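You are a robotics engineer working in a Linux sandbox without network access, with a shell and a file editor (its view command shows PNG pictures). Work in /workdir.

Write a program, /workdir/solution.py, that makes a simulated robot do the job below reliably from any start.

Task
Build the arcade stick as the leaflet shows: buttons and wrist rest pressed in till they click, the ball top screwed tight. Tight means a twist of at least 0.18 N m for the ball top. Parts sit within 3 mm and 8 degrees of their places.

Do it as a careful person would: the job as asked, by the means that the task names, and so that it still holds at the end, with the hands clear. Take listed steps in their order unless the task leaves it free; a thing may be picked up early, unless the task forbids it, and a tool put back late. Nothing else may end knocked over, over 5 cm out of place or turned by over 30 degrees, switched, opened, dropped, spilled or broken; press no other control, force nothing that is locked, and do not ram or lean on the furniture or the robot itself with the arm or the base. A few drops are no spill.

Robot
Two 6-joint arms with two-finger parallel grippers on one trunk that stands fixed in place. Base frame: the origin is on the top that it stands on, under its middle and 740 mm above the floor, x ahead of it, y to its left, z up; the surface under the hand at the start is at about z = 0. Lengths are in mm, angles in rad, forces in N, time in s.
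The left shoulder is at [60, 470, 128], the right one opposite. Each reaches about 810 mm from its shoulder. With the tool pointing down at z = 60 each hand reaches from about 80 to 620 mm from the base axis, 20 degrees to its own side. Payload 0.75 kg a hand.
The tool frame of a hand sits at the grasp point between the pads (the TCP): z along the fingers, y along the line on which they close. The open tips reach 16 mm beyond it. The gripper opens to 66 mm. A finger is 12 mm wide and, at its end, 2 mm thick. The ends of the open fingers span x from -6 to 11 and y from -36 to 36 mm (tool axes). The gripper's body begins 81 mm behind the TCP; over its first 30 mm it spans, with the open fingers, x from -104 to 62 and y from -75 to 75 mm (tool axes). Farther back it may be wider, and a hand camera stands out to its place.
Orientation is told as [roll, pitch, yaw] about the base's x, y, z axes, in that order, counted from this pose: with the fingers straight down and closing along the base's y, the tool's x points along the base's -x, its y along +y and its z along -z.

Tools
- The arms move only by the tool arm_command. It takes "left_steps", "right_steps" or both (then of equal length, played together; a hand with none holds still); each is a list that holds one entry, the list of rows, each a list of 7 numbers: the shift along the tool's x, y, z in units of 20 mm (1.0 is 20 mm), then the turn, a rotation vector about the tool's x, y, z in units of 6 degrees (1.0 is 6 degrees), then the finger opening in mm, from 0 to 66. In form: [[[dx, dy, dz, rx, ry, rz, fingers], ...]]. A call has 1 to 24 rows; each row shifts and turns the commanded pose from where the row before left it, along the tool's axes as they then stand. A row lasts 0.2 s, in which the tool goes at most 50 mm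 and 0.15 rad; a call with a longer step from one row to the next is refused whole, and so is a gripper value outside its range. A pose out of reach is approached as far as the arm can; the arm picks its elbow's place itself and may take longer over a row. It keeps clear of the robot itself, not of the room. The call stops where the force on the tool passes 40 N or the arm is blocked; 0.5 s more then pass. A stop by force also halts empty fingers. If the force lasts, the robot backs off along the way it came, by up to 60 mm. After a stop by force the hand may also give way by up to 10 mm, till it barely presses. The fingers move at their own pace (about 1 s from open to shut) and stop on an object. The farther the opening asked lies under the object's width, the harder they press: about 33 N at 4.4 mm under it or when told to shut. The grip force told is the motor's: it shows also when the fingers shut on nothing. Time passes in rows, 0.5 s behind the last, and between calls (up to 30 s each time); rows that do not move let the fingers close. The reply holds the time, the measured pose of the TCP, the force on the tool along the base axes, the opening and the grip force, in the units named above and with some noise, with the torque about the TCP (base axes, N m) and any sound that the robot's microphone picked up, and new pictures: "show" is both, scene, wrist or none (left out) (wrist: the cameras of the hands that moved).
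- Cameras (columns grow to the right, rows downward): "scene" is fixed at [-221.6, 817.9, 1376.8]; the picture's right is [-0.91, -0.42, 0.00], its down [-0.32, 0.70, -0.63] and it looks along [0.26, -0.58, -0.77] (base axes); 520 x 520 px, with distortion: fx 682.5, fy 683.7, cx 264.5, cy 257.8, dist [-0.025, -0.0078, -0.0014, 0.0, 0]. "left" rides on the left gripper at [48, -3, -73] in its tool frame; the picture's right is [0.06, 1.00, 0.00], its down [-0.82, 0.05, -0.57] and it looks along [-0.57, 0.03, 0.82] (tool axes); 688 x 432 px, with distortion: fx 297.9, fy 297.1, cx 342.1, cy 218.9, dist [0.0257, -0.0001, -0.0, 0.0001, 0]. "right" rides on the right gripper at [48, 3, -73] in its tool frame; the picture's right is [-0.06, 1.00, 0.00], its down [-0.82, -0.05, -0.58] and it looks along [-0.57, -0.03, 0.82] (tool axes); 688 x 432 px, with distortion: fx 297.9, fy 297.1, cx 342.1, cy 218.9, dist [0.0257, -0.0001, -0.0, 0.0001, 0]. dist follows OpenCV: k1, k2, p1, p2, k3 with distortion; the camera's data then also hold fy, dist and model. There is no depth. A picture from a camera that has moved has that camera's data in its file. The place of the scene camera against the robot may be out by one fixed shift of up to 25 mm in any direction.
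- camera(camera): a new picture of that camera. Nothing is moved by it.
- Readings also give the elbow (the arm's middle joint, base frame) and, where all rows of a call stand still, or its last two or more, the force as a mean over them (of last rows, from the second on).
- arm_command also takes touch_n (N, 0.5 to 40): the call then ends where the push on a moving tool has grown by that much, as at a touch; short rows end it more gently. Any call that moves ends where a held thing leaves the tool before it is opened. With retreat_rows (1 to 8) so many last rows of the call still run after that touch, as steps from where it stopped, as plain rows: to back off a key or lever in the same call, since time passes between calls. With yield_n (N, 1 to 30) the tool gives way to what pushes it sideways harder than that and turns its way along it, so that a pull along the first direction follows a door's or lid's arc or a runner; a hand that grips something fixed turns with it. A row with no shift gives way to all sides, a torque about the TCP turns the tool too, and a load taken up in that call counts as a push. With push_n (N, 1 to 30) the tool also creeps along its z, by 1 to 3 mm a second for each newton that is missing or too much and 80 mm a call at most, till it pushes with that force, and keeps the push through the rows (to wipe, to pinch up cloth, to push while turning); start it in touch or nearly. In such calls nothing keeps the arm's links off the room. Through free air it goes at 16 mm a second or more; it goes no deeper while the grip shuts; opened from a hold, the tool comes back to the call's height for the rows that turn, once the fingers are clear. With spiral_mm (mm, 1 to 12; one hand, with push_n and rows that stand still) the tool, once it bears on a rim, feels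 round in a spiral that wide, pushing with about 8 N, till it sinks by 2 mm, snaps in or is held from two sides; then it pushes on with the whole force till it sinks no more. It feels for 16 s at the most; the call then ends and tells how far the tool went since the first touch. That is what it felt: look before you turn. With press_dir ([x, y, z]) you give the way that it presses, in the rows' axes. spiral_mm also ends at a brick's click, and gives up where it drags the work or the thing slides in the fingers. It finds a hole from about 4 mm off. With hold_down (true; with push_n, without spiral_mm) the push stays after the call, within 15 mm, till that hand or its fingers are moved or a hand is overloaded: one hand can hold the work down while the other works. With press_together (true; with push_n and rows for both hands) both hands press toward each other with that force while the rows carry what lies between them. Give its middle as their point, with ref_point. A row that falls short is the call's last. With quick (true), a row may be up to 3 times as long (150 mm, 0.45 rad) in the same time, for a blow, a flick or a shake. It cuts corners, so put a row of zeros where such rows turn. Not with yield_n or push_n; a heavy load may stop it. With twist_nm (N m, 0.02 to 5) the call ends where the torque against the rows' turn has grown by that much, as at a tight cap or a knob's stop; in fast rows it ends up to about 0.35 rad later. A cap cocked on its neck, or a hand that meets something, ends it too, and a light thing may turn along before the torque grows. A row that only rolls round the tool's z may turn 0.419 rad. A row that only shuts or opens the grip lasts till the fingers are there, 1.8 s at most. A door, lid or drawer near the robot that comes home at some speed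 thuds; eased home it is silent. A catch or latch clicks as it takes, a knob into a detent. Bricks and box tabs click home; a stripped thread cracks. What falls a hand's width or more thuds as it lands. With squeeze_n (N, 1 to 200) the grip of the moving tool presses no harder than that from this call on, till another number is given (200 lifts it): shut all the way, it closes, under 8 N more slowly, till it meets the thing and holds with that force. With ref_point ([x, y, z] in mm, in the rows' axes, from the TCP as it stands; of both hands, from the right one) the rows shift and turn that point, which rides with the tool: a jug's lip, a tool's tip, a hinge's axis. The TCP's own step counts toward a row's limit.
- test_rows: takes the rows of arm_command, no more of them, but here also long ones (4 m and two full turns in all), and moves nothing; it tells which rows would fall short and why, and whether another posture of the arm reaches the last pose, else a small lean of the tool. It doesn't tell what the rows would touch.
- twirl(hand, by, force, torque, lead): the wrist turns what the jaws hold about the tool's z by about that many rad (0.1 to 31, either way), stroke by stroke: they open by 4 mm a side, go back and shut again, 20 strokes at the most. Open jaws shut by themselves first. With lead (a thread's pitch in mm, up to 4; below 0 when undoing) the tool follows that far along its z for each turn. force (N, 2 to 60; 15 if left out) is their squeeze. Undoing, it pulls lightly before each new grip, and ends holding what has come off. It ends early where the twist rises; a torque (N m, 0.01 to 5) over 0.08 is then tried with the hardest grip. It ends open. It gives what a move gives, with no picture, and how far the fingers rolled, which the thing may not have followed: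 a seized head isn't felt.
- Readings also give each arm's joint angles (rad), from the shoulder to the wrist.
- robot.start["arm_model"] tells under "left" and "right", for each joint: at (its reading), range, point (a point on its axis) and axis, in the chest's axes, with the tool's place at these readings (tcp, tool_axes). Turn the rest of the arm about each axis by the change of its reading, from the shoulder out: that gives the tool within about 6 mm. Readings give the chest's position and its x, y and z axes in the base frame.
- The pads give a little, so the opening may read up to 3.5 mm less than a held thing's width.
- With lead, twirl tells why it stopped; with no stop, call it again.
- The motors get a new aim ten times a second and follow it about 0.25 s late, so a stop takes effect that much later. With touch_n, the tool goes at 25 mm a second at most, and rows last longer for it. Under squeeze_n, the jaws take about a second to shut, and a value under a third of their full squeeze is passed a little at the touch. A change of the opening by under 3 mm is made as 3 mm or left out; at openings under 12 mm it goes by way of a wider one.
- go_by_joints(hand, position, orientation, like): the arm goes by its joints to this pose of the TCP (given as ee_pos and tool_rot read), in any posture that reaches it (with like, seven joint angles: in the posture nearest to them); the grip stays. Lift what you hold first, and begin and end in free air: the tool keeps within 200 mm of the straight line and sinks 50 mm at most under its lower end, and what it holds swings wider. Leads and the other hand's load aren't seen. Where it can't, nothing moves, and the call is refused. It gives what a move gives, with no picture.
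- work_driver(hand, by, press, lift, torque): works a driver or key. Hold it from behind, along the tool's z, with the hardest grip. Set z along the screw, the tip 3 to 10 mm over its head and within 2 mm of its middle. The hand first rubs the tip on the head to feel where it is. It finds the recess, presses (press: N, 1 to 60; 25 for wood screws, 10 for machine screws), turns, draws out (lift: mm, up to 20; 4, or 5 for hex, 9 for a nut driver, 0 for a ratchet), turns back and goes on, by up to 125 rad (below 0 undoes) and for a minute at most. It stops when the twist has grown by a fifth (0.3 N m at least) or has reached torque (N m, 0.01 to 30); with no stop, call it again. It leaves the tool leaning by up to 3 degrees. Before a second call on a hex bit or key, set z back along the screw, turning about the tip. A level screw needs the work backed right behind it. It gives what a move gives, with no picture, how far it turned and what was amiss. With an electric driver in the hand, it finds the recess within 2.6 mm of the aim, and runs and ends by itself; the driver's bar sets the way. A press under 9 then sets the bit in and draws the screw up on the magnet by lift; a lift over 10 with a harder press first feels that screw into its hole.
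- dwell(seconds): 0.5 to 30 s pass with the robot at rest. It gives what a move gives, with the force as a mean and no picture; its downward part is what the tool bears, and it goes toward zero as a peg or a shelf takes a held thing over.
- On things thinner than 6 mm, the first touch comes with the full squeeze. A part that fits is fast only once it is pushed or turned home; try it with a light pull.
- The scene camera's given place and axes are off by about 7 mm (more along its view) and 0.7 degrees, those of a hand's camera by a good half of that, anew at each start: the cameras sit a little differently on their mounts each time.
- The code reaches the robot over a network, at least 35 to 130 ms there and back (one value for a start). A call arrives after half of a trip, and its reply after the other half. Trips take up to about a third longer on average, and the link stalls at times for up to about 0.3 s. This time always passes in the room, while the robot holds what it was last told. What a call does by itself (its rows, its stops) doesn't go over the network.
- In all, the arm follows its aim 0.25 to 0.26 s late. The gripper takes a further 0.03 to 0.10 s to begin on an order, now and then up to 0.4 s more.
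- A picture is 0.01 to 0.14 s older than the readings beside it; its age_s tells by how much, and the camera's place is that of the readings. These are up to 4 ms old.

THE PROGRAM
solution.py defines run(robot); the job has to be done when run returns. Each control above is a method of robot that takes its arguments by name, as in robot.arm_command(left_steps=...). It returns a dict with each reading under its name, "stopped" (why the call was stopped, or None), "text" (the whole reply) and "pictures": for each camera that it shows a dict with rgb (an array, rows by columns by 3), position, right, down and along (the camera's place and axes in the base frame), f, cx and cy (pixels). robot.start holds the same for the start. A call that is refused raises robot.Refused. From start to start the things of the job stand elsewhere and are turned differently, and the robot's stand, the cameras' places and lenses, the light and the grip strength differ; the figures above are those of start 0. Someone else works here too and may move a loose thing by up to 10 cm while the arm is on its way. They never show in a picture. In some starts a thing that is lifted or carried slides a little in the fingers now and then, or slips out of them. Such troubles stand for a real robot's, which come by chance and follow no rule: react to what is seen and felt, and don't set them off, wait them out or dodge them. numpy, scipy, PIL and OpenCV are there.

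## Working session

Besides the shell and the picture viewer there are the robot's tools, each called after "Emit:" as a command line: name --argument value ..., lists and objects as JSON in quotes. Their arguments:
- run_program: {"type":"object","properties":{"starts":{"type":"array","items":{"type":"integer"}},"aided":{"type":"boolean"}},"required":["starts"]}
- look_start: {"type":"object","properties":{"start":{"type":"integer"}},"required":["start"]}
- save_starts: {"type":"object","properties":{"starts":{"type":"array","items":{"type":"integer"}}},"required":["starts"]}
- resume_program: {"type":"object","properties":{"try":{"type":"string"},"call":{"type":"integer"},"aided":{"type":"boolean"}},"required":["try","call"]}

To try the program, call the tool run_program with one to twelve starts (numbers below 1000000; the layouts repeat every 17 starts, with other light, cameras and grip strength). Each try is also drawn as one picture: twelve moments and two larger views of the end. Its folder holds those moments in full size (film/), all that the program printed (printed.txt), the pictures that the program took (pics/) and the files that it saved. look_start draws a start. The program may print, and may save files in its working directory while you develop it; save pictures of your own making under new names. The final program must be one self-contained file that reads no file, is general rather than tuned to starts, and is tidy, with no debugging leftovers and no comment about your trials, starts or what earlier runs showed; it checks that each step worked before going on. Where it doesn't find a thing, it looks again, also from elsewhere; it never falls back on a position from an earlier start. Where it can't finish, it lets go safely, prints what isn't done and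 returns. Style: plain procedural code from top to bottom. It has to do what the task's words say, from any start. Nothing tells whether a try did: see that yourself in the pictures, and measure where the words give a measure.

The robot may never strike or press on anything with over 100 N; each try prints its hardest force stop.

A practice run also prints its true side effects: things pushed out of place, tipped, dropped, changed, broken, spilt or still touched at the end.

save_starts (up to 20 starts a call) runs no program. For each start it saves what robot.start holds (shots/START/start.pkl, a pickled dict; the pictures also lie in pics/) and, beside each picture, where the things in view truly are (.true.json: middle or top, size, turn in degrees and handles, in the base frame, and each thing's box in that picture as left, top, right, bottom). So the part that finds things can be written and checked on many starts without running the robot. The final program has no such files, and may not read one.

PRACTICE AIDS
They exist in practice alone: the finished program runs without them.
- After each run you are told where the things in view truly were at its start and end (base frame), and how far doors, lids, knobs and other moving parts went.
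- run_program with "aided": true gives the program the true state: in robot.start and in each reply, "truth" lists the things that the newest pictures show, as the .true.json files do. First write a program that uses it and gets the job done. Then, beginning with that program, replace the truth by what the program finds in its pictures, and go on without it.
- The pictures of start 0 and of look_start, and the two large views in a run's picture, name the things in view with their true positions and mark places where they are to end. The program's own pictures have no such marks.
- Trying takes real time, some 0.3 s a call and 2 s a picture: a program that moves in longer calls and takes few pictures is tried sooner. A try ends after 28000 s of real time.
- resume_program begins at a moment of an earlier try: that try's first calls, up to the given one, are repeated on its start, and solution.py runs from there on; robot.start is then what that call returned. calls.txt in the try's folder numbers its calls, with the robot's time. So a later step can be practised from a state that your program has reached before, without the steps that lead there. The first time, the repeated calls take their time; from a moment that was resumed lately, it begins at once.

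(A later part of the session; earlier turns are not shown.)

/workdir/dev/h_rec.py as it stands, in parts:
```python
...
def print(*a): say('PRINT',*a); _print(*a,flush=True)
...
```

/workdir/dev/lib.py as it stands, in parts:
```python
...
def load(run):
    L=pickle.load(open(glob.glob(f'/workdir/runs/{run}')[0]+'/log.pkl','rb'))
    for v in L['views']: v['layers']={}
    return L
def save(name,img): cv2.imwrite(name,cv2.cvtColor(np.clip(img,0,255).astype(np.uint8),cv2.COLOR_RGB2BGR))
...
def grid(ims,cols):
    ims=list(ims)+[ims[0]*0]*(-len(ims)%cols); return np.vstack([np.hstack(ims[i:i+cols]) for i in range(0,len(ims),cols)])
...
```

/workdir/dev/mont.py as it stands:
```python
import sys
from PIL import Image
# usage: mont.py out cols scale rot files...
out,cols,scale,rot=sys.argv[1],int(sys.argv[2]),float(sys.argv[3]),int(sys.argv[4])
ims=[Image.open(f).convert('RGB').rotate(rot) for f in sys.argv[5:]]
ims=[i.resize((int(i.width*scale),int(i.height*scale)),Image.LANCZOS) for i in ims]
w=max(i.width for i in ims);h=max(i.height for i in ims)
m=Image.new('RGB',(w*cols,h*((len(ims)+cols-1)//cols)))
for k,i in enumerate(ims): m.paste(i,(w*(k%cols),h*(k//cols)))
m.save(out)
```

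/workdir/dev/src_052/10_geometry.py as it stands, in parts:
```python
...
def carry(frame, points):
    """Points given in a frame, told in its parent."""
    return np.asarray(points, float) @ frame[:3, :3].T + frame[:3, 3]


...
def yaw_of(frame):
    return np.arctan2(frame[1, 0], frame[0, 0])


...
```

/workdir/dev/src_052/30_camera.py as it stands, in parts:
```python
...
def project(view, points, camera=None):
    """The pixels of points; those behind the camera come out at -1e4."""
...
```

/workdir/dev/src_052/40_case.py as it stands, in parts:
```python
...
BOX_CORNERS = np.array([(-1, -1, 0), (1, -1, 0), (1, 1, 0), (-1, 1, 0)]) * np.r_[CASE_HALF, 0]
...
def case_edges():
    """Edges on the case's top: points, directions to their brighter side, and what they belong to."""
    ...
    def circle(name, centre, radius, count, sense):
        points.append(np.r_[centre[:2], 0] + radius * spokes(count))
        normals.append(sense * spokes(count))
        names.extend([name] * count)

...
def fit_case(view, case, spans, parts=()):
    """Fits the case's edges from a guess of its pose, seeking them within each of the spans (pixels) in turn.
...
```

```bash
cd /workdir && ls runs | tail -12; ls runs/057_start179 | head; cat dev/h_x.py; cat dev/lib.py; grep -n "see_case" runs/057_start179/trace.txt | head -40
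```

```text
055_start212
055_start213
055_start214
055_start215
056_start166
056_start170
056_start178
056_start215
057_start170
057_start175
057_start178
057_start179
calls.txt
film
film.png
log.pkl
pics
printed.txt
solution.py
trace.txt
RNG=np.random.default_rng(os.getpid())
def experiment(robot):
    parts = list_parts()
    W = {"right": make_arm(robot, "right"), "left": make_arm(robot, "left"), "case lost": False, "parts": parts, "rest": parts[8]}
    look_round(W); G['W']=W; p=W['rest']; arm=W['right']; G['limit']=1200
    for k in range(14):
        for _ in range(4):
            if p['hold'] is not None: break
            if p['frame'] is None: search(W,p)
            fetch(W,p)
        tool=line_up(W,p)
        if tool is None: put_away(W,arm,p); continue
        e=RNG.normal(size=6)*(1.0,0.4,0,0,0.5,0.2)
        tool=tool@nudged(np.eye(4),e); new=1
        insert(W,p,tool)
        if p['hold'] is not None: say('RESULT',new,'kept',e); continue
        set_grip(arm,OPEN); v=look(arm)
        t=[t for t in v['truth'] if 'rest' in t['name']][0]; c=[t for t in v['truth'] if 'case' in t['name']][0]
        rel=carry(inverse(flat_pose(*c['centre'][:2],50,np.radians(c['yaw']))),np.array(t['centre']))
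        say('RESULT',new,rel[2]<5.5 and t['tilt']<0.5,is_seated(W,v,p),rel-RECESS,t['tilt'],e)
        if rel[2]<4.5: say('snapped'); break
        p['frame']=W['case']@pose(rel)
import glob,pickle,json,sys,os,time
exec(''.join(open(f).read() for f in sorted(glob.glob('/workdir/dev/src/*.py'))))
np.set_printoptions(precision=1,suppress=True,linewidth=200)
def load(run):
    L=pickle.load(open(glob.glob(f'/workdir/runs/{run}')[0]+'/log.pkl','rb'))
    for v in L['views']: v['layers']={}
    return L
def save(name,img): cv2.imwrite(name,cv2.cvtColor(np.clip(img,0,255).astype(np.uint8),cv2.COLOR_RGB2BGR))
def truth_of(n):
    s=pickle.load(open(f'/workdir/shots/{n%17}/start.pkl','rb')); return s
def crop_fit(v,part,frame,size=200,half=None,search=2):
    c=project(v,frame[:3,3])[0]; pts,nr=outline(v,part['kind'],frame); px=project(v,carry(frame,pts))
    half=half or max(14,np.abs(px-c).max()*1.35); k=size/2/half
    M=np.array([[k,0,size/2-k*c[0]],[0,k,size/2-k*c[1]]]); im=cv2.warpAffine(v['picture']['rgb'],M,(size,size),flags=cv2.INTER_CUBIC)
    (p,f,n),sh=match_outline(v,part,frame,search)
    for q in px: cv2.circle(im,tuple(np.round(M@[*q,1]).astype(int).tolist()),1,(255,255,255),-1)
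    for q in f: cv2.circle(im,tuple(np.round(M@[*q,1]).astype(int).tolist()),1,(255,0,255),-1)
    return im
def grid(ims,cols):
    ims=list(ims)+[ims[0]*0]*(-len(ims)%cols); return np.vstack([np.hstack(ims[i:i+cols]) for i in range(0,len(ims),cols)])
def moves(L,a,b):
    for m in L['moves']:
        if a<=m['call']<=b:
            arm=L['arms'][m['arm']]; t=forward(arm,m['q1']+arm['offsets'])[0]; s=''
            if m['goal'] is not None: g=forward(arm,m['goal']+arm['offsets'])[0]; s=f"miss{(t-g)[:3,3]} dq{(m['q1']-m['goal'])*1000} mv{((m['q1']-m['q0'])*1000).round()}"
            print(m['call'],m['arm'][0],'/'.join(m['by'][-3:]),m['ok'],'A'*m['adrift'],t[:3,3],'F',m['F'],s)
def pic_view(W,path):
    """a view from a saved picture of a plain run, with the calibration of a recorded run of the same start"""
    arm=W['left' if 'left' in os.path.basename(path) else 'right']; d=json.load(open(path[:-4]+'.json'))
    d['rgb']=cv2.cvtColor(cv2.imread(path),cv2.COLOR_BGR2RGB)
    read=pose(d['position'],square([d['right'],d['down'],d['along']]))@inverse(arm['given_mount'])
    reach=wrist_reach(arm,read); side=arm['axes'][0][2]; h=np.arctan2(reach[1],reach[0]); yaw=np.arctan2(-read[0,1],read[1,1])
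    arm['joints']=solve_joints(arm,read,[side*h,0.2,1.5,0,1.4,side*wrapped(h-yaw)]); arm['width']=66.
    return make_view(arm,d)
5: 49/v18 see_case [0.5 1.1 0.6] [-0.2  0.3 -0.1]
8: 71/v19 see_case [0.4 0.7 0.4] [-0.1  0.4 -0.1]
15: 80/v21 see_case [0.6 1.1 0.5] [-0.2  0.3 -0.2]
18: 98/v22 see_case [0.5 0.9 0.5] [-0.1  0.3 -0.1]
25: 108/v24 see_case None
33: 127/v27 see_case None
35: 131/v28 see_case [0.8 0.6 0.2] [-0.1  0.1 -0.2]
38: 151/v29 see_case [0.7 0.3 0.2] [-0.2  0.1 -0.3]
45: 161/v31 see_case None
47: 165/v32 see_case [0.6 0.5 0.4] [-0.1  0.2 -0.3]
50: 189/v33 see_case [ 0.4 -0.1  0.3] [-0.2  0.2 -0.5]
57: 201/v35 see_case None
59: 205/v36 see_case [0.5 0.2 0.2] [-0.1  0.2 -0.4]
62: 228/v37 see_case [-0.3 -0.9  0.1] [-0.1  0.1 -0.8]
69: 238/v39 see_case None
77: 257/v42 see_case None
79: 261/v43 see_case [-0.1 -0.9  0.3] [-0.1  0.2 -0.6]
82: 281/v44 see_case [-0.5 -1.2  0.3] [-0.2  0.1 -0.9]
89: 290/v46 see_case None
91: 294/v47 see_case [-0.2 -1.3  0.5] [-0.1  0.1 -0.7]
94: 318/v48 see_case [-0.4 -1.3  0.5] [-0.1  0.1 -0.8]
101: 327/v50 see_case None
103: 331/v51 see_case [-0.4 -1.3  0.3] [-0.1  0.2 -0.7]
106: 351/v52 see_case [-0.8 -2.   0.3] [-0.1  0.1 -1. ]
113: 362/v55 see_case None
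115: 366/v56 see_case [-1.  -1.9  0.4] [-0.1  0.2 -1. ]
118: 387/v57 see_case [-0.6 -1.9  0.5] [-0.2  0.1 -1. ]
125: 396/v59 see_case None
127: 400/v60 see_case [-0.9 -1.9  0.2] [-0.1  0.2 -0.9]
130: 423/v61 see_case [-1.  -2.5  0.3] [-0.1  0.1 -1.2]
137: 432/v63 see_case None
139: 436/v64 see_case [-1.1 -2.5  0.4] [-0.1  0.3 -1.1]
142: 456/v65 see_case [-1.3 -3.2  0.4] [-0.2  0.1 -1.4]
149: 467/v68 see_case None
```

```bash
cd /workdir && cat dev/h_rec.py; sed -n 1,80p runs/057_start179/trace.txt
```

```text
# ---- dev recorder
import pickle,time,traceback,os
np.set_printoptions(precision=1,suppress=True,linewidth=200)
REC=[]; G={'calls':0}
def look(arm):
    reply = arm["robot"].camera(camera=arm["name"])
    v=make_view(arm, reply["pictures"][arm["name"]])
    v['truth']=reply.get('truth'); v['n']=len(REC); v['call']=G['calls']
    v['offsets']=arm['offsets'].copy(); v['by']=traceback.extract_stack()[-2].name
    if 'W' in G:
        v['case']=G['W']['case']; v['parts']=[{k:(x.copy() if hasattr(x,'copy') else x) for k,x in p.items()} for p in G['W']['parts']]
    REC.append(v); return v
def strip_arm(a): return {k:v for k,v in a.items() if k not in('robot','reply')}
def dump(robot,**more):
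    A={}
    for v in REC: A.setdefault(v['arm']['name'],strip_arm(v['arm']))
    pickle.dump(dict(start=robot.start,views=[dict(v,arm=A[v['arm']['name']],layers={}) for v in REC],arms=A,**more),open('log.pkl','wb'))
_print=print
def say(*a):
    with open('trace.txt','a') as f: _print(*a,file=f)
def print(*a): say('PRINT',*a); _print(*a,flush=True)
def miss(arm,goal):
    t=tool_pose(arm); return np.r_[t[:3,3]-goal[:3,3],np.degrees(turn_vector(t[:3,:3]@goal[:3,:3].T))]
def told(arm,n=260):
    r=arm['reply']; return f"F{arm['force']} w{arm['width']} "+' '.join(l for l in r['text'].split('\n') if not any(k in l for k in('_ee_pos','_tool_rot','_wrist_force','_ft_torque','_width','_gripper_force','joint angles','_elbow','chest','time_s','truth','mean force','joints allow')))[:n]
def tr(arm,name):
    return [(t['centre'],t['tilt'],t['yaw']) for t in look(arm)['truth'] or [] if name in t['name']]
class Counted:
    def __init__(s,r): s.r=r; s.start=r.start; s.Refused=r.Refused
    def __getattr__(s,k):
        def call(**kw):
            G['calls']+=1
            if G['calls']-G.get('since',0)>G.get('limit',330): raise KeyError('too many calls')
            r=getattr(s.r,k)(**kw); G['t']=r.get('time_s',G.get('t',0))
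            for l in [l for l in r.get('text','').splitlines() if l.startswith('heard') or 'approached as far' in l]+([r['stopped']] if r.get('stopped') else []): say('   !',G['calls'],k,l[:150])
            return r
        return call
def brief(x):
    if isinstance(x,np.ndarray) and x.shape==(4,4): return f"{x[:3,3]}z{np.round(x[:3,2],2).tolist()}"
    if isinstance(x,dict): return x.get('name','')
    if isinstance(x,tuple): return ' '.join(brief(y) for y in x)
    if isinstance(x,np.ndarray) and x.shape==(3,3): return str(np.degrees(Rotation.from_matrix(x@TOOL_DOWN).as_euler('xyz')).round())
    if isinstance(x,float): return f'{x:.2f}'
    return str(x)
def trace(name,show=None):
    f=globals()[name]
    def g(*a,**k):
        r=f(*a,**k); s=brief(r) if show is None else show(r,*a)
        if s is not None: say(f" {G['calls']}/v{len(REC)-1} {name}",s)
        return r
    globals()[name]=g
for n in('plan_grasp','look_closely','measure_hold','install','is_seated','find_case_again','plan_setting','find_hole','follow_case','make_fast','screw_home'): trace(n)
trace('search',lambda r,W,p:brief(p['frame']))
trace('pick',lambda r,W,a,p,*_:f"{r} w{a['width']} {brief(p['hold'])}")
trace('inspect_ball',lambda r,W,p:f"{r} {brief(p['hold'])}")
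trace('slide_in',lambda r,a:f"{tool_pose(a)[:3,3]} {told(a,500)}")
trace('see_case',lambda r,W,v,*_:'None' if r is None else f"{(r-W['case'])[:3,3]} {np.degrees(turn_vector(r[:3,:3]@W['case'][:3,:3].T))}")
trace('lower',lambda r,a,t,*_:f"{r} {miss(a,t)} F{a['force']}")
trace('feel_for_seat',lambda r,a:f"{tool_pose(a)[:3,3]} {told(a,500)}")
trace('drag_clear',lambda r,W,a,p,*_:f"{r} {brief(p['frame'])}" if r else None)
trace('press',lambda r,W,*_:f"{r}")
trace('travel',lambda r,W,a,g,*_:None if r else f"FAILED {a['name']} {brief(g)}")
trace('twist',lambda r,a,h,ang:f"{r} {ang:.2f} q6 {a['joints'][5]:.2f} T {a['twist']:.2f} w{a['width']} {tool_pose(a)[:3,3]} F{a['force']}")
trace('stroke',lambda r,a,p,*_:f"{r} proud {p['proud']:.2f}")
MOVES=[]
_send=send
def send(arm,rows,**o):
    q=arm['joints'].copy(); aim=arm['aim'].copy(); ad=arm['adrift']; ok=_send(arm,rows,**o)
    MOVES.append(dict(arm=arm['name'],q0=q,aim=aim,q1=arm['joints'].copy(),o=o,n=len(rows),ok=ok,adrift=ad,call=G['calls'],F=arm['force'],goal=G.pop('goal',None),by=[f.name for f in traceback.extract_stack()[-4:-1]],lead=arm['lead'].copy()))
    return ok
_aim_for=aim_for
def aim_for(arm,goal,*a): G['goal']=goal; return _aim_for(arm,goal,*a)
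def save_state(W,name):
    pickle.dump((dict(W,right=strip_arm(W['right']),left=strip_arm(W['left'])),G['calls']),open(name+'.pkl','wb'))
_build_in=build_in
def build_in(W,p):
    G['W']=W; G['since']=G['calls']; i=[q is p for q in W['parts']].index(True); save_state(W,f'state{i}')
    say(f"== {i} {p['name']} call {G['calls']} t{G.get('t',0):.0f} {brief(p['frame'])}"); _build_in(W,p)
def load_state(robot,path):
    W,G['calls']=pickle.load(open(path,'rb')); G['since']=G['calls']
    for n in('right','left'): W[n]['robot']=robot; W[n]['reply']=robot.start
    for p in W['parts']: p.setdefault('proud',0.0)
    W['board'][2,3]=7.5
    G['W']=W; return W
_run=run
def run(robot):
    robot=Counted(robot); t0=time.time()
    try: (globals().get('experiment') or _run)(robot)
    finally:
        say('end',G['calls'],G.get('t'),round(time.time()-t0)); W=G.get('W',{}); dump(robot,moves=MOVES,case=W.get('case'),clutter=W.get('clutter'),board=W.get('board'))
 39/v16 plan_grasp right [ 0.  0. 87.] 49.00
 41/v17 look_closely [ 451.7 -180.9    8. ]z[0.0, 0.0, 1.0]
 46/v17 pick True w26.9 [ 3.4  0.  14. ]z[-0.0, 0.0, -1.0]
 49/v18 measure_hold [ 2.8 -0.1 13.3]z[-0.0, 0.0, -1.0]
 49/v18 see_case [0.5 1.1 0.6] [-0.2  0.3 -0.1]
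 61/v18 lower False [-0.2  1.7  2.3  0.3 -0.2  0.1] F[0.6 2.1 9.8]
 66/v18 slide_in [ 356.  -144.2   68.9] F[-6.2 -8.1  6.5] w27.9 
 71/v19 see_case [0.4 0.7 0.4] [-0.1  0.4 -0.1]
 71/v19 is_seated True
RESULT 1 True True [ 0.6 -0.1  5. ] 0 [-0.7 -0.8  0.  -0.   0.1 -0.2]
 71/v19 plan_grasp right [ 0.  0. 86.] 49.00
 73/v20 look_closely [ 355.3 -146.7   54.5]z[0.0, 0.0, 1.0]
 78/v20 pick True w27.9 [ 3.   0.  13.9]z[-0.0, -0.0, -1.0]
 80/v21 measure_hold [ 4.6 -0.  12.1]z[-0.01, -0.0, -1.0]
 80/v21 see_case [0.6 1.1 0.5] [-0.2  0.3 -0.2]
 88/v21 lower False [ 0.3 -0.1  2.7  0.  -0.1 -0.1] F[-0.9 -0.9  9.5]
 93/v21 slide_in [ 356.2 -142.4   68. ] F[-4.4 -6.   6.7] w27.9 
 98/v22 see_case [0.5 0.9 0.5] [-0.1  0.3 -0.1]
 98/v22 is_seated True
RESULT 1 True True [-0.4 -0.2  5. ] 0 [ 0.1 -0.1  0.  -0.   0.2 -0.1]
 98/v22 plan_grasp right [ 0.  0. 86.] 49.00
 100/v23 look_closely [ 355.6 -147.3   54.5]z[0.0, 0.0, 1.0]
 106/v23 pick True w27.9 [ 2.5  0.  12.7]z[-0.0, -0.0, -1.0]
 108/v24 measure_hold [ 3.4 -0.1 11. ]z[-0.01, -0.0, -1.0]
 108/v24 see_case None
 109/v25 measure_hold [ 3.8 -0.1 10.7]z[-0.01, -0.0, -1.0]
 109/v25 plan_setting [ 449.9 -140.3   19.1]z[0.0, 0.01, -1.0]
 114/v25 lower False [ 0.4 -1.4  0.5 -0.   0.1 -0.3] F[-0.5  0.2  7. ]
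 117/v25 plan_grasp right [ 0.  0. 89.] 49.00
 119/v26 look_closely [ 450.  -145.6    8. ]z[-0.0, -0.0, 1.0]
 124/v26 pick True w26.9 [ 2.8  0.  13.6]z[0.0, 0.0, -1.0]
 127/v27 measure_hold [ 1.9 -0.1 13. ]z[-0.0, 0.0, -1.0]
 127/v27 see_case None
 131/v28 measure_hold [ 1.8 -0.1 13. ]z[-0.01, 0.0, -1.0]
 131/v28 see_case [0.8 0.6 0.2] [-0.1  0.1 -0.2]
 140/v28 lower False [-0.4  0.5  2.4  0.2  0.1  0.2] F[-2.  -3.1  8. ]
 146/v28 slide_in [ 354.4 -151.1   68.5] F[3. 7. 2.] w27.9 
 151/v29 see_case [0.7 0.3 0.2] [-0.2  0.1 -0.3]
 151/v29 is_seated True
RESULT 1 True True [-0.5  0.8  5. ] 0 [-0.   0.8  0.  -0.   0.7  0.2]
 151/v29 plan_grasp right [ 0.  0. 86.] 49.00
 153/v30 look_closely [ 354.9 -147.    54.5]z[0.0, 0.0, 1.0]
 159/v30 pick True w27.9 [ 3.8  0.  14. ]z[-0.01, 0.0, -1.0]
 161/v31 measure_hold [ 5.  -0.  12.1]z[-0.01, 0.0, -1.0]
 161/v31 see_case None
 165/v32 measure_hold [ 5.2 -0.2 12.2]z[-0.01, 0.0, -1.0]
 165/v32 see_case [0.6 0.5 0.4] [-0.1  0.2 -0.3]
 178/v32 lower False [-0.2  0.2  2.6  0.1 -0.2 -0.1] F[-2.1 -2.6  8.3]
 184/v32 slide_in [ 353.8 -155.2   68.2] F[3.6 7.3 4.8] w27.9 
 189/v33 see_case [ 0.4 -0.1  0.3] [-0.2  0.2 -0.5]
 189/v33 is_seated False
RESULT 1 True False [-0.4 -0.2  5. ] 0 [-0.   0.6  0.  -0.   0.2  0. ]
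 189/v33 plan_grasp right [ 0.  0. 86.] 49.00
 191/v34 look_closely [ 354.7 -148.5   54.5]z[0.0, 0.0, 1.0]
 199/v34 pick True w27.9 [ 2.8  0.  14.1]z[-0.0, 0.0, -1.0]
 201/v35 measure_hold [ 4.  -0.1 12.4]z[-0.01, 0.0, -1.0]
 201/v35 see_case None
 205/v36 measure_hold [ 4.  -0.2 12.5]z[-0.01, 0.0, -1.0]
 205/v36 see_case [0.5 0.2 0.2] [-0.1  0.2 -0.4]
 217/v36 lower False [ 0.  -0.6  2.7  0.   0.1  0.1] F[-0.8 -2.3  8.8]
 223/v36 slide_in [ 352.9 -155.1   68.5] F[4.2 7.1 5. ] w27.9 
 228/v37 see_case [-0.3 -0.9  0.1] [-0.1  0.1 -0.8]
 228/v37 is_seated True
RESULT 1 True True [-0.3  0.7  5. ] 0 [-0.2 -0.5  0.  -0.   0.2  0.4]
 228/v37 plan_grasp right [ 0.  0. 86.] 49.00
 230/v38 look_closely [ 354.  -148.8   54.5]z[0.0, 0.0, 1.0]
 236/v38 pick True w27.9 [ 3.6  0.  12.4]z[-0.0, 0.0, -1.0]
 238/v39 measure_hold [ 5.1 -0.1 10.6]z[-0.01, 0.0, -1.0]
 238/v39 see_case None
 239/v40 measure_hold [ 5.6 -0.1 10.3]z[-0.01, 0.0, -1.0]
 239/v40 plan_setting [ 449.9 -138.5   18.6]z[-0.0, 0.01, -1.0]
 244/v40 lower True [ 0.1  0.6  1.6  0.1 -0.2 -0.7] F[-1.   0.4  3.7]
 247/v40 plan_grasp right [ 0.  0. 89.] 49.00
 249/v41 look_closely [ 449.9 -143.6    8. ]z[0.0, 0.0, 1.0]
 254/v41 pick True w26.9 [ 2.4  0.  13.5]z[0.0, 0.0, -1.0]
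 257/v42 measure_hold [ 2.1 -0.1 12.9]z[-0.0, 0.0, -1.0]
 257/v42 see_case None
 261/v43 measure_hold [ 2.2 -0.2 12.9]z[-0.0, 0.0, -1.0]
 261/v43 see_case [-0.1 -0.9  0.3] [-0.1  0.2 -0.6]
 270/v43 lower False [-0.1  0.6  2.5  0.2 -0.   0. ] F[-0.6  0.8  7.4]
```

```bash
cd /workdir && cat > dev/t60.py <<'E'
exec(open('/workdir/dev/lib.py').read())
L=load('057_start179'); V=L['views']; ims=[]
for n in (18,21,24,27,28,31):
    v=V[n]; parts=v['parts']
    case,edges,share=fit_case(v,v['case'],(12,8,5,3,2,2),parts)
    print(n,len(edges[0]),round(share,2),(case-v['case'])[:3,3],np.linalg.norm(carry(case,BOX_CORNERS)-carry(v['case'],BOX_CORNERS),axis=1).max(),np.degrees(yaw_of(v['tool'])))
    im=v['picture']['rgb'].copy()
    for q in project(v,carry(case,case_edges()[0])): cv2.circle(im,tuple(np.round(q).astype(int).tolist()),1,(255,255,255),-1)
    for q in edges[1]: cv2.circle(im,tuple(np.round(q).astype(int).tolist()),2,(255,0,255),-1)
    ims.append(im)
save('pics/t60.png',grid(ims,2))
E
python3 dev/t60.py
```

```text
18 48 0.84 [0.5 1.1 0.6] 2.100655514264401 -94.22819828390861
21 48 0.83 [0.6 1.1 0.5] 2.0540170524602024 -94.52467198683615
24 33 0.79 [0.9 1.2 0.7] 2.446641494778946 -94.39457313616087
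27 38 0.79 [0.8 1.  0.3] 1.9047739888401976 -94.32866619356231
28 115 0.92 [0.8 0.6 0.2] 1.561546525032272 85.1547385899065
31 36 0.8 [0.4 1.  0.5] 2.0808098881334667 -94.34388896946706
```

View /workdir/pics/t60.png

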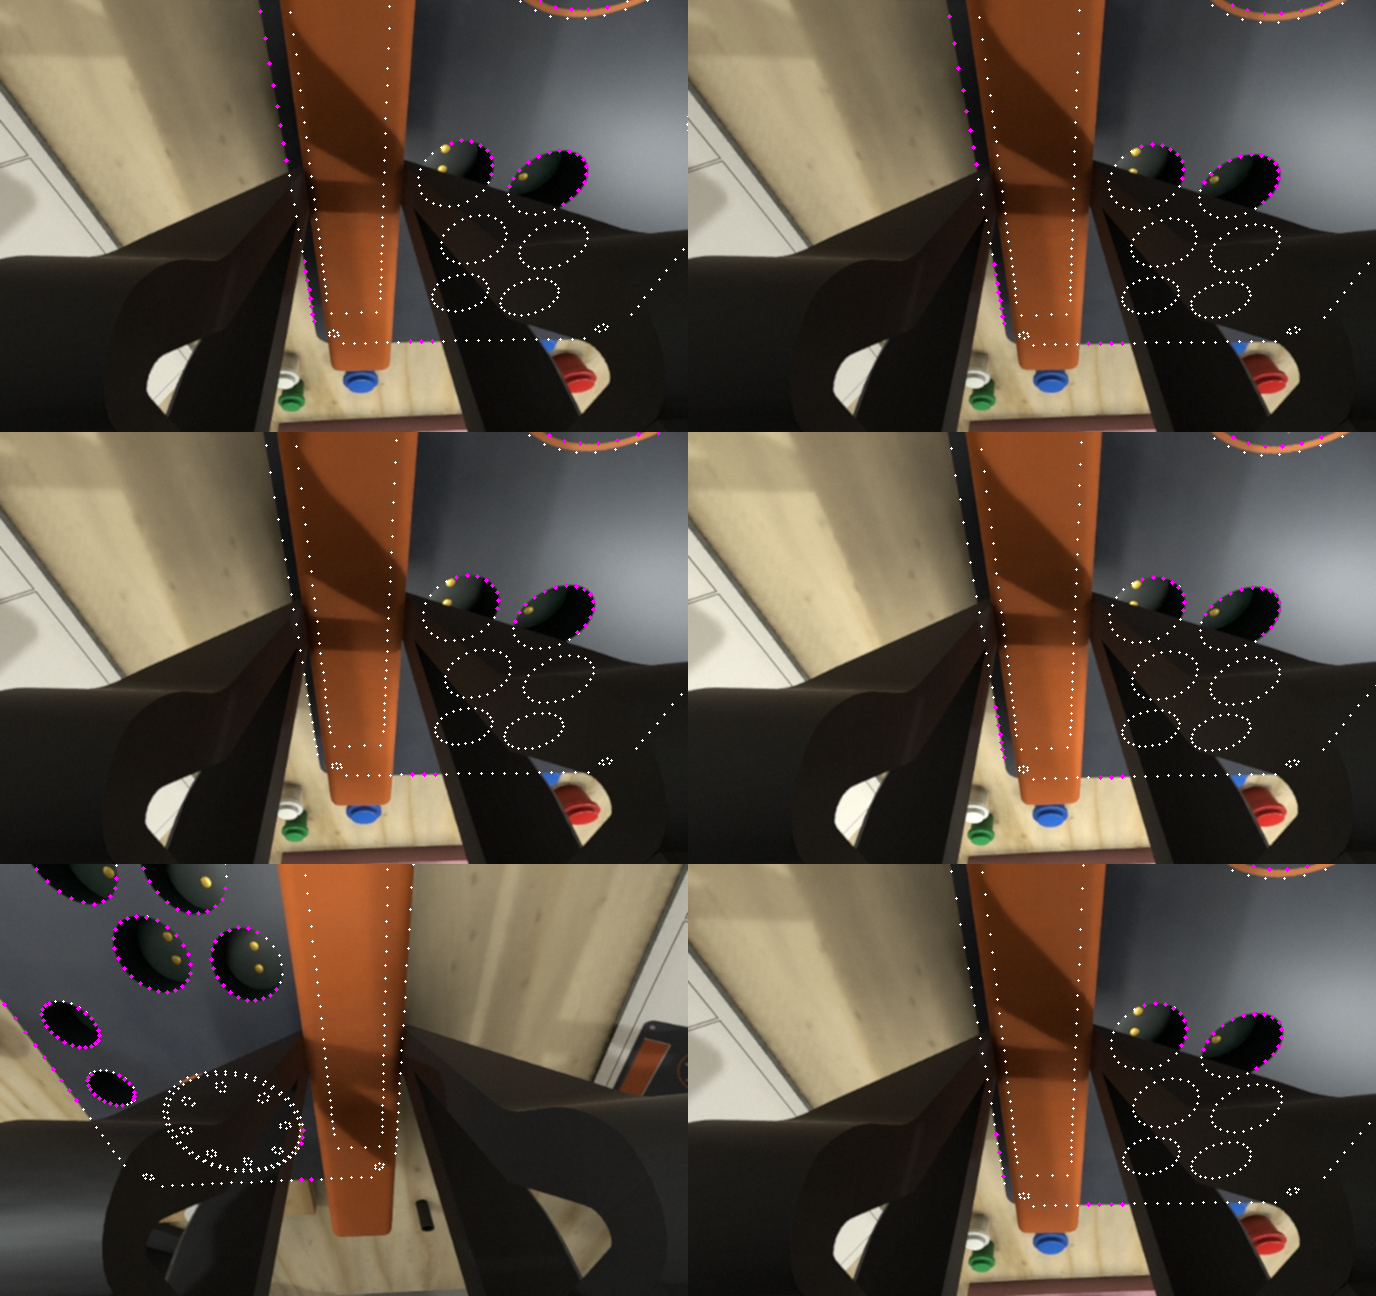

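```bash
cd /workdir; cmp solution.py dev/plain_058.py && echo same
```

```text
same
```

Emit:
run_program --starts '[216,217,218,219]'

```text
start 216: the program ran to its end; ended at 902 s after 605 calls; force stops 0; side effects: none; picture: runs/058_start216/film.png
truly, at the start (base frame, mm): arcade stick case middle [214.0, -134.0, 44.0], turned -110.0 degrees; lever sleeve middle [295.0, -423.0, 13.0], turned 45.0 degrees; dust disc middle [203.0, -365.0, 28.0], turned -92.0 degrees; arcade button middle [138.0, 101.0, 12.0], turned 125.0 degrees; arcade button middle [314.0, 135.0, 12.0], turned -2.0 degrees; arcade button middle [321.0, 73.0, 12.0], turned 63.0 degrees; arcade button middle [249.0, 99.0, 12.0], turned -46.0 degrees; arcade button middle [533.0, 80.0, 12.0], turned -12.0 degrees; arcade button middle [391.0, 141.0, 12.0], turned -168.0 degrees; menu button middle [378.0, 67.0, 12.0], turned 156.0 degrees; menu button middle [439.0, -3.0, 12.0], turned 112.0 degrees; wrist rest middle [432.0, -155.0, 8.0], turned -106.0 degrees; ball top middle [433.0, -305.0, 16.0], turned 174.0 degrees; solid state drive middle [325.0, 232.0, 54.0], turned -90.0 degrees; peg holder middle [203.0, -365.0, 17.0], turned -92.0 degrees; solid state drive middle [325.0, 275.0, 54.0], turned -90.0 degrees
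truly, at the end (base frame, mm): arcade stick case middle [215.0, -135.0, 44.0], turned -110.0 degrees; lever sleeve middle [249.0, -64.0, 63.0], turned 0.0 degrees; dust disc middle [248.0, -64.0, 51.0], turned -90.0 degrees; arcade button middle [190.0, -178.0, 46.0], turned 157.0 degrees; arcade button middle [178.0, -213.0, 46.0], turned 47.0 degrees; arcade button middle [212.0, -231.0, 46.0], turned 61.0 degrees; arcade button middle [189.0, -140.0, 46.0], turned 13.0 degrees; arcade button middle [223.0, -159.0, 46.0], turned 4.0 degrees; arcade button middle [224.0, -196.0, 46.0], turned 131.0 degrees; menu button middle [293.0, -115.0, 46.0], turned 155.0 degrees; menu button middle [280.0, -150.0, 46.0], turned 172.0 degrees; wrist rest middle [153.0, -112.0, 54.0], turned -110.0 degrees; ball top middle [249.0, -64.0, 93.0], turned 152.0 degrees; memory bar middle [285.0, 405.0, 31.0], turned -90.0 degrees; memory bar middle [285.0, 365.0, 31.0], turned -90.0 degrees; thumb nut middle [277.0, 318.0, 29.0], turned -90.0 degrees
The arcade stick is built. The ball top is tight at 0.32 N m.

start 217: the program ran to its end; ended at 907 s after 569 calls; force stops 0; side effects: none; picture: runs/058_start217/film.png
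truly, at the start (base frame, mm): arcade stick case middle [320.0, -164.0, 44.0], turned -91.0 degrees; lever sleeve middle [140.0, -302.0, 13.0], turned -141.0 degrees; dust disc middle [361.0, -377.0, 28.0], turned -108.0 degrees; arcade button middle [469.0, 75.0, 12.0], turned 67.0 degrees; arcade button middle [342.0, 66.0, 12.0], turned -96.0 degrees; arcade button middle [170.0, -136.0, 12.0], turned -159.0 degrees; arcade button middle [456.0, 5.0, 12.0], turned 75.0 degrees; arcade button middle [199.0, 26.0, 12.0], turned -104.0 degrees; arcade button middle [282.0, 16.0, 12.0], turned -17.0 degrees; menu button middle [99.0, 135.0, 12.0], turned 68.0 degrees; menu button middle [518.0, 164.0, 12.0], turned 127.0 degrees; wrist rest middle [457.0, -146.0, 8.0], turned -92.0 degrees; ball top middle [172.0, -244.0, 16.0], turned -23.0 degrees; solid state drive middle [325.0, 232.0, 54.0], turned -90.0 degrees; solid state drive middle [325.0, 275.0, 54.0], turned -90.0 degrees; peg holder middle [361.0, -377.0, 17.0], turned -108.0 degrees
truly, at the end (base frame, mm): arcade stick case middle [318.0, -166.0, 44.0], turned -90.0 degrees; lever sleeve middle [326.0, -87.0, 63.0], turned -138.0 degrees; dust disc middle [327.0, -87.0, 51.0], turned -73.0 degrees; arcade button middle [334.0, -186.0, 46.0], turned 70.0 degrees; arcade button middle [310.0, -252.0, 46.0], turned -110.0 degrees; arcade button middle [348.0, -257.0, 46.0], turned -95.0 degrees; arcade button middle [296.0, -180.0, 46.0], turned 49.0 degrees; arcade button middle [310.0, -215.0, 46.0], turned -73.0 degrees; arcade button middle [348.0, -220.0, 46.0], turned -11.0 degrees; menu button middle [385.0, -121.0, 46.0], turned 6.0 degrees; menu button middle [385.0, -158.0, 46.0],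 turned 161.0 degrees; wrist rest middle [252.0, -166.0, 54.0], turned -90.0 degrees; ball top middle [326.0, -88.0, 93.0], turned -2.0 degrees; memory bar middle [285.0, 405.0, 31.0], turned -90.0 degrees; memory bar middle [285.0, 365.0, 31.0], turned -90.0 degrees; thumb nut middle [277.0, 318.0, 29.0], turned -90.0 degrees
The arcade stick is built. The ball top is tight at 0.38 N m.

start 218: the program ran to its end; ended at 1001 s after 644 calls; force stops 0; side effects: none; picture: runs/058_start218/film.png
truly, at the start (base frame, mm): arcade stick case middle [308.0, -219.0, 44.0], turned -92.0 degrees; lever sleeve middle [222.0, -422.0, 13.0], turned -138.0 degrees; dust disc middle [329.0, -412.0, 28.0], turned -93.0 degrees; arcade button middle [273.0, 17.0, 12.0], turned 128.0 degrees; arcade button middle [552.0, 24.0, 12.0], turned -162.0 degrees; arcade button middle [238.0, 80.0, 12.0], turned -148.0 degrees; arcade button middle [119.0, -210.0, 12.0], turned -128.0 degrees; arcade button middle [357.0, -32.0, 12.0], turned 20.0 degrees; arcade button middle [442.0, -95.0, 12.0], turned 147.0 degrees; menu button middle [84.0, -156.0, 12.0], turned 83.0 degrees; menu button middle [310.0, 96.0, 12.0], turned -102.0 degrees; wrist rest middle [467.0, -244.0, 8.0], turned 104.0 degrees; ball top middle [242.0, -489.0, 16.0], turned 15.0 degrees; peg holder middle [329.0, -412.0, 17.0], turned -93.0 degrees; open computer frame middle [320.0, 545.0, 17.0], turned -90.0 degrees; twin-fan graphics card middle [446.0, 267.0, 62.0], turned -90.0 degrees
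truly, at the end (base frame, mm): arcade stick case middle [305.0, -221.0, 44.0], turned -91.0 degrees; lever sleeve middle [314.0, -143.0, 63.0], turned -107.0 degrees; dust disc middle [314.0, -143.0, 51.0], turned -93.0 degrees; arcade button middle [297.0, -270.0, 46.0], turned 175.0 degrees; arcade button middle [296.0, -307.0, 46.0], turned -114.0 degrees; arcade button middle [283.0, -235.0, 46.0], turned 138.0 degrees; arcade button middle [334.0, -312.0, 46.0], turned -128.0 degrees; arcade button middle [321.0, -241.0, 46.0], turned -9.0 degrees; arcade button middle [334.0, -275.0, 46.0], turned -149.0 degrees; menu button middle [373.0, -177.0, 46.0], turned 36.0 degrees; menu button middle [372.0, -214.0, 46.0], turned -117.0 degrees; wrist rest middle [239.0, -220.0, 54.0], turned 89.0 degrees; ball top middle [314.0, -143.0, 93.0], turned 61.0 degrees; memory bar middle [285.0, 355.0, 31.0], turned -90.0 degrees; peg holder middle [327.0, -413.0, 17.0], turned -93.0 degrees; memory bar middle [285.0, 315.0, 31.0], turned -90.0 degrees
The ball top slipped out of the fingers.
The arcade stick is built. The ball top is tight at 0.28 N m.

start 219: the program ran to its end; ended at 875 s after 589 calls; force stops 0; side effects: none; picture: runs/058_start219/film.png
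truly, at the start (base frame, mm): arcade stick case middle [302.0, -168.0, 44.0], turned -92.0 degrees; lever sleeve middle [180.0, -285.0, 13.0], turned -26.0 degrees; dust disc middle [320.0, -347.0, 28.0], turned -90.0 degrees; arcade button middle [225.0, 29.0, 12.0], turned -170.0 degrees; arcade button middle [304.0, 10.0, 12.0], turned 177.0 degrees; arcade button middle [363.0, 66.0, 12.0], turned 36.0 degrees; arcade button middle [466.0, 166.0, 12.0], turned 62.0 degrees; arcade button middle [101.0, 39.0, 12.0], turned 141.0 degrees; arcade button middle [162.0, 136.0, 12.0], turned 89.0 degrees; menu button middle [135.0, -67.0, 12.0], turned 64.0 degrees; menu button middle [245.0, 104.0, 12.0], turned -174.0 degrees; wrist rest middle [461.0, -96.0, 8.0], turned -103.0 degrees; ball top middle [368.0, -411.0, 16.0], turned -115.0 degrees; twin-fan graphics card middle [446.0, 317.0, 62.0], turned -90.0 degrees; memory bar middle [285.0, 405.0, 31.0], turned -90.0 degrees; memory bar middle [285.0, 365.0, 31.0], turned -90.0 degrees
truly, at the end (base frame, mm): arcade stick case middle [302.0, -168.0, 44.0], turned -91.0 degrees; lever sleeve middle [311.0, -91.0, 63.0], turned -159.0 degrees; dust disc middle [311.0, -91.0, 51.0], turned -111.0 degrees; arcade button middle [317.0, -189.0, 46.0], turned 176.0 degrees; arcade button middle [292.0, -254.0, 46.0], turned -151.0 degrees; arcade button middle [279.0, -182.0, 46.0], turned -10.0 degrees; arcade button middle [330.0, -260.0, 46.0], turned 92.0 degrees; arcade button middle [293.0, -217.0, 46.0], turned -160.0 degrees; arcade button middle [330.0, -223.0, 46.0], turned 87.0 degrees; menu button middle [369.0, -125.0, 46.0], turned 141.0 degrees; menu button middle [369.0, -162.0, 46.0],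 turned -129.0 degrees; wrist rest middle [236.0, -167.0, 54.0], turned -91.0 degrees; ball top middle [311.0, -90.0, 93.0], turned -155.0 degrees; memory bar middle [285.0, 405.0, 31.0], turned -90.0 degrees; memory bar middle [285.0, 365.0, 31.0], turned -90.0 degrees; thumb nut middle [277.0, 318.0, 29.0], turned -90.0 degrees
The arcade stick is built. The ball top is tight at 0.31 N m.
```

View /workdir/runs/058_start218/film.png

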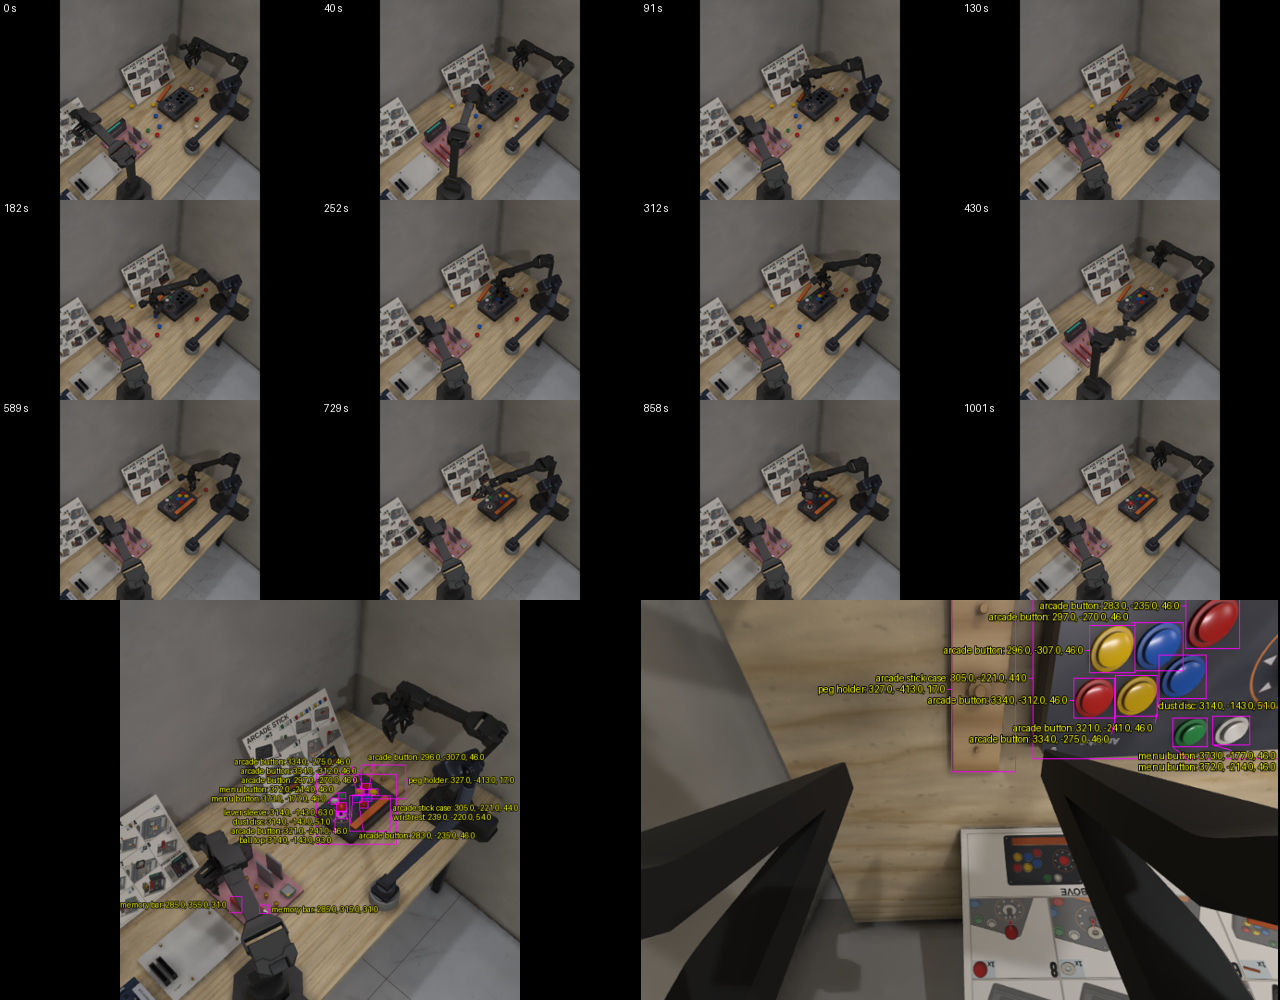

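```bash
cd /workdir; cat dev/timeline.py; python3 dev/timeline.py runs/058_start218 | tail -60; cat dev/last.sh
```

```text
import json,glob,os,sys
r=sys.argv[1]; a=int(sys.argv[2]) if len(sys.argv)>2 else 0; b=int(sys.argv[3]) if len(sys.argv)>3 else 10**6
L=[l.split() for l in open(r+'/calls.txt')]
F=[f for f in sorted(glob.glob(r+'/pics/*.json'),key=lambda f:int(os.path.basename(f).split('_')[0])) if not os.path.basename(f).startswith('000')]
prev=0; row=[]; i=0
for n,t,_,k in L:
    t=float(t)
    if k=='camera':
        d=json.load(open(F[i])); 
        if a<=int(n)<=b: print(' '.join(row),f'| cam {n} t{t:.0f}',os.path.basename(F[i])[:-5],[round(x) for x in d['position']])
        row=[]; i+=1
    else: row.append(f'{t-prev:.1f}'+('J' if k!='arm_command' else ''))
    prev=t
1.1 2.1 1.2 1.6 1.0 1.7 1.2 1.6 2.1 1.4 2.7 1.0 | cam 91 t146 110_right [323, -252, 147]
1.1 0.9 1.0 1.0 1.0 0.9 1.0 1.0 1.1 1.0 1.2 1.2 1.1 1.4 2.2 1.6 | cam 108 t164 130_right [324, -254, 163]
2.1 1.6 1.4 1.3 1.0 1.0 1.0 2.1 3.3 1.1 | cam 119 t180 142_right [324, -61, 141]
1.5 2.2 1.2 1.5 2.0 1.5 2.2 1.4 | cam 128 t194 153_right [279, -256, 157]
1.1 1.0 1.0 0.9 1.0 1.0 1.0 0.9 1.0 1.2 1.0 0.9 1.0 1.6 1.9 1.6 | cam 145 t212 171_right [279, -256, 174]
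2.0 1.4 1.4 1.4 0.9 1.0 2.2 3.0 1.0 | cam 155 t226 183_right [395, -106, 140]
1.0 2.2 1.3 1.6 2.2 1.3 2.3 1.0 | cam 164 t239 193_right [332, -311, 162]
1.1 1.0 0.9 1.0 1.0 1.0 0.9 1.2 1.0 1.2 1.0 0.9 1.4 2.0 1.5 | cam 180 t257 210_right [333, -312, 179]
2.1 1.6 1.4 1.3 1.0 1.0 0.9 2.2 3.6 | cam 190 t272 221_right [100, -243, 143]
1.0 2.1 1.2 1.0 1.6 1.7 1.3 2.4 1.0 | cam 200 t285 232_right [320, -347, 163]
1.1 1.0 1.2 0.9 1.0 1.2 1.0 1.3 2.0 1.6 | cam 211 t298 244_right [320, -348, 179]
2.1 1.5 1.4 1.0 1.4 0.9 1.0 2.2 2.6 3.2 1.3 | cam 223 t316 257_right [208, 28, 131]
1.0 2.2 1.2 1.0 1.5 2.0 1.3 2.7 1.0 | cam 233 t330 268_right [225, -224, 155]
1.1 1.0 0.9 1.0 1.0 1.0 1.3 1.0 1.0 1.2 0.9 1.6 2.0 1.5 | cam 248 t347 284_right [223, -225, 171]
2.1 1.6 1.4 1.3 1.0 1.0 2.2 4.2 1.2 | cam 258 t363 294_right [238, -11, 137]
1.1 2.2 1.1 1.8 1.6 1.6 1.5 2.6 1.3 | cam 268 t378 305_right [305, -303, 166]
1.1 1.0 0.9 1.0 1.0 1.2 0.9 1.0 1.2 1.0 1.3 2.0 1.6 | cam 282 t393 320_right [306, -304, 181]
2.2 1.5 1.4 1.4 1.0 0.9 2.2 3.8 3.7 1.1 | cam 293 t412 332_left [501, 116, 96]
1.2 2.8 1.2 1.5 2.2 | cam 299 t421 338_left [511, 97, 88]
3.3 2.0 1.0 1.0 1.5 1.4 2.2 2.6 3.2 4.0 | cam 310 t443 350_right [183, -8, 137]
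1.1 2.1 1.2 1.0 1.6 2.0 1.3 2.9 1.0 | cam 320 t458 361_right [317, -336, 164]
1.1 1.0 1.0 0.9 1.2 1.0 1.0 1.1 1.0 1.4 2.0 1.5 | cam 333 t472 374_right [318, -337, 182]
2.1 1.4 1.4 0.9 1.4 1.0 0.9 2.0 2.1 0.9 | cam 344 t486 386_right [474, -280, 138]
1.0 2.2 1.2 1.6 1.9 1.5 2.2 1.3 | cam 353 t499 395_right [234, -254, 158]
1.1 1.0 0.9 1.0 1.6 1.0 1.0 0.9 1.0 3.8 0.9 1.0 1.0 1.0 0.9 2.8 1.4 2.1 0.8J 1.6 | cam 374 t526 417_right [233, -236, 177]
2.1 1.4 1.5 1.4 1.0 1.0 0.9 1.0 1.0 2.2 3.6 | cam 386 t543 430_right [141, -445, 145]
1.4 2.4 1.2 1.6 1.7 1.1 2.6 | cam 394 t555 438_right [281, -162, 200]
1.2 0.9 1.0 1.0 1.0 1.5 1.0 1.2 1.0 1.4 1.0 1.2 1.2 1.3 1.8 1.4 2.9 0.8J 1.8 | cam 414 t580 459_right [280, -162, 216]
3.6 | cam 416 t584 461_right [292, -441, 158]
1.0 2.2 1.2 1.0 1.5 1.8 1.3 2.6 1.0 | cam 426 t597 472_right [280, -163, 181]
1.2 1.0 1.0 1.0 0.9 1.0 1.0 0.9 1.8 1.0 1.0 1.1 1.0 1.0 1.1 1.2 1.1 1.0 1.1 1.0 1.2 1.0 1.3 2.8 1.4 | cam 452 t626 499_right [281, -164, 197]
4.1 | cam 454 t631 501_right [199, -514, 140]
1.0 2.2 1.2 1.6 1.8 4.1 4.4 | cam 462 t647 509_right [273, -62, 258]
1.0 | cam 464 t648 511_left [412, 166, 253]
3.8 | cam 466 t652 513_left [412, 166, 253]
5.5 1.4 4.5 1.7 5.4 4.7 | cam 473 t675 521_left [349, 28, 223]
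5.4 1.8 | cam 476 t683 524_left [328, -24, 226]
5.3 3.8 | cam 479 t692 527_right [233, -9, 145]
1.0 2.3 1.2 1.2 1.4 1.4 1.0 1.6 2.1 0.8J 2.4 4.4 | cam 492 t713 541_right [272, -63, 258]
1.0 | cam 494 t714 543_left [412, 168, 254]
3.8 | cam 496 t718 545_left [412, 168, 254]
5.5 1.7 | cam 499 t725 548_left [412, 167, 254]
4.5 | cam 501 t730 551_right [326, -53, 320]
15.3 1.8 1.2 1.1 1.2 1.4 2.4 4.2 3.4 | cam 511 t762 561_left [179, 26, 155]
1.0 2.6 1.2 1.0 1.0 1.5 2.0 | cam 519 t772 570_left [166, 22, 141]
4.2 2.0 1.2 1.1 1.8 1.4 2.2 5.7 4.0 | cam 529 t796 580_right [136, -12, 134]
1.1 2.4 1.2 1.1 1.0 1.6 2.0 2.4 4.4 | cam 539 t813 591_right [273, -65, 259]
1.1 | cam 541 t814 593_left [411, 168, 254]
3.9 | cam 543 t818 595_left [411, 167, 254]
5.6 1.8 | cam 546 t825 598_left [412, 167, 254]
4.5 5.5 1.8 | cam 550 t837 602_right [279, -99, 196]
1.1 1.0 1.0 0.9 1.6 1.0 1.2 0.9 1.4 1.4 2.1 1.4 | cam 563 t852 615_right [295, -89, 218]
5.4 2.8 | cam 566 t860 619_right [357, -117, 206]
1.6 1.7 4.6 1.4 4.6 | cam 572 t874 625_right [356, -116, 177]
1.0 1.0 1.6 6.1 1.4 4.6 | cam 579 t890 632_right [357, -115, 177]
1.3 1.1 1.0 1.0 1.4 4.5 1.4 4.6 | cam 588 t906 642_right [356, -114, 174]
1.2 1.2 1.0 1.6 4.5 1.4 4.6 | cam 596 t922 650_right [357, -116, 175]
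1.1 0.9 1.4 4.6 1.3 4.6 | cam 603 t936 657_right [356, -115, 175]
1.0 1.0 1.5 4.6 1.4 4.5 | cam 610 t950 664_right [358, -118, 174]
1.0 1.0 1.0 1.1 1.0 1.0 1.5 4.6 1.4 4.5 | cam 621 t968 676_right [354, -118, 172]
#!/bin/bash
# montage of the last right-hand picture and last scene frame of runs
fs=""; for r in "$@"; do fs="$fs $(ls $r/pics/*_right.png | sort -V | tail -1)"; done
python3 /workdir/dev/mont.py /workdir/pics/last.png 2 0.9 180 $fs
```

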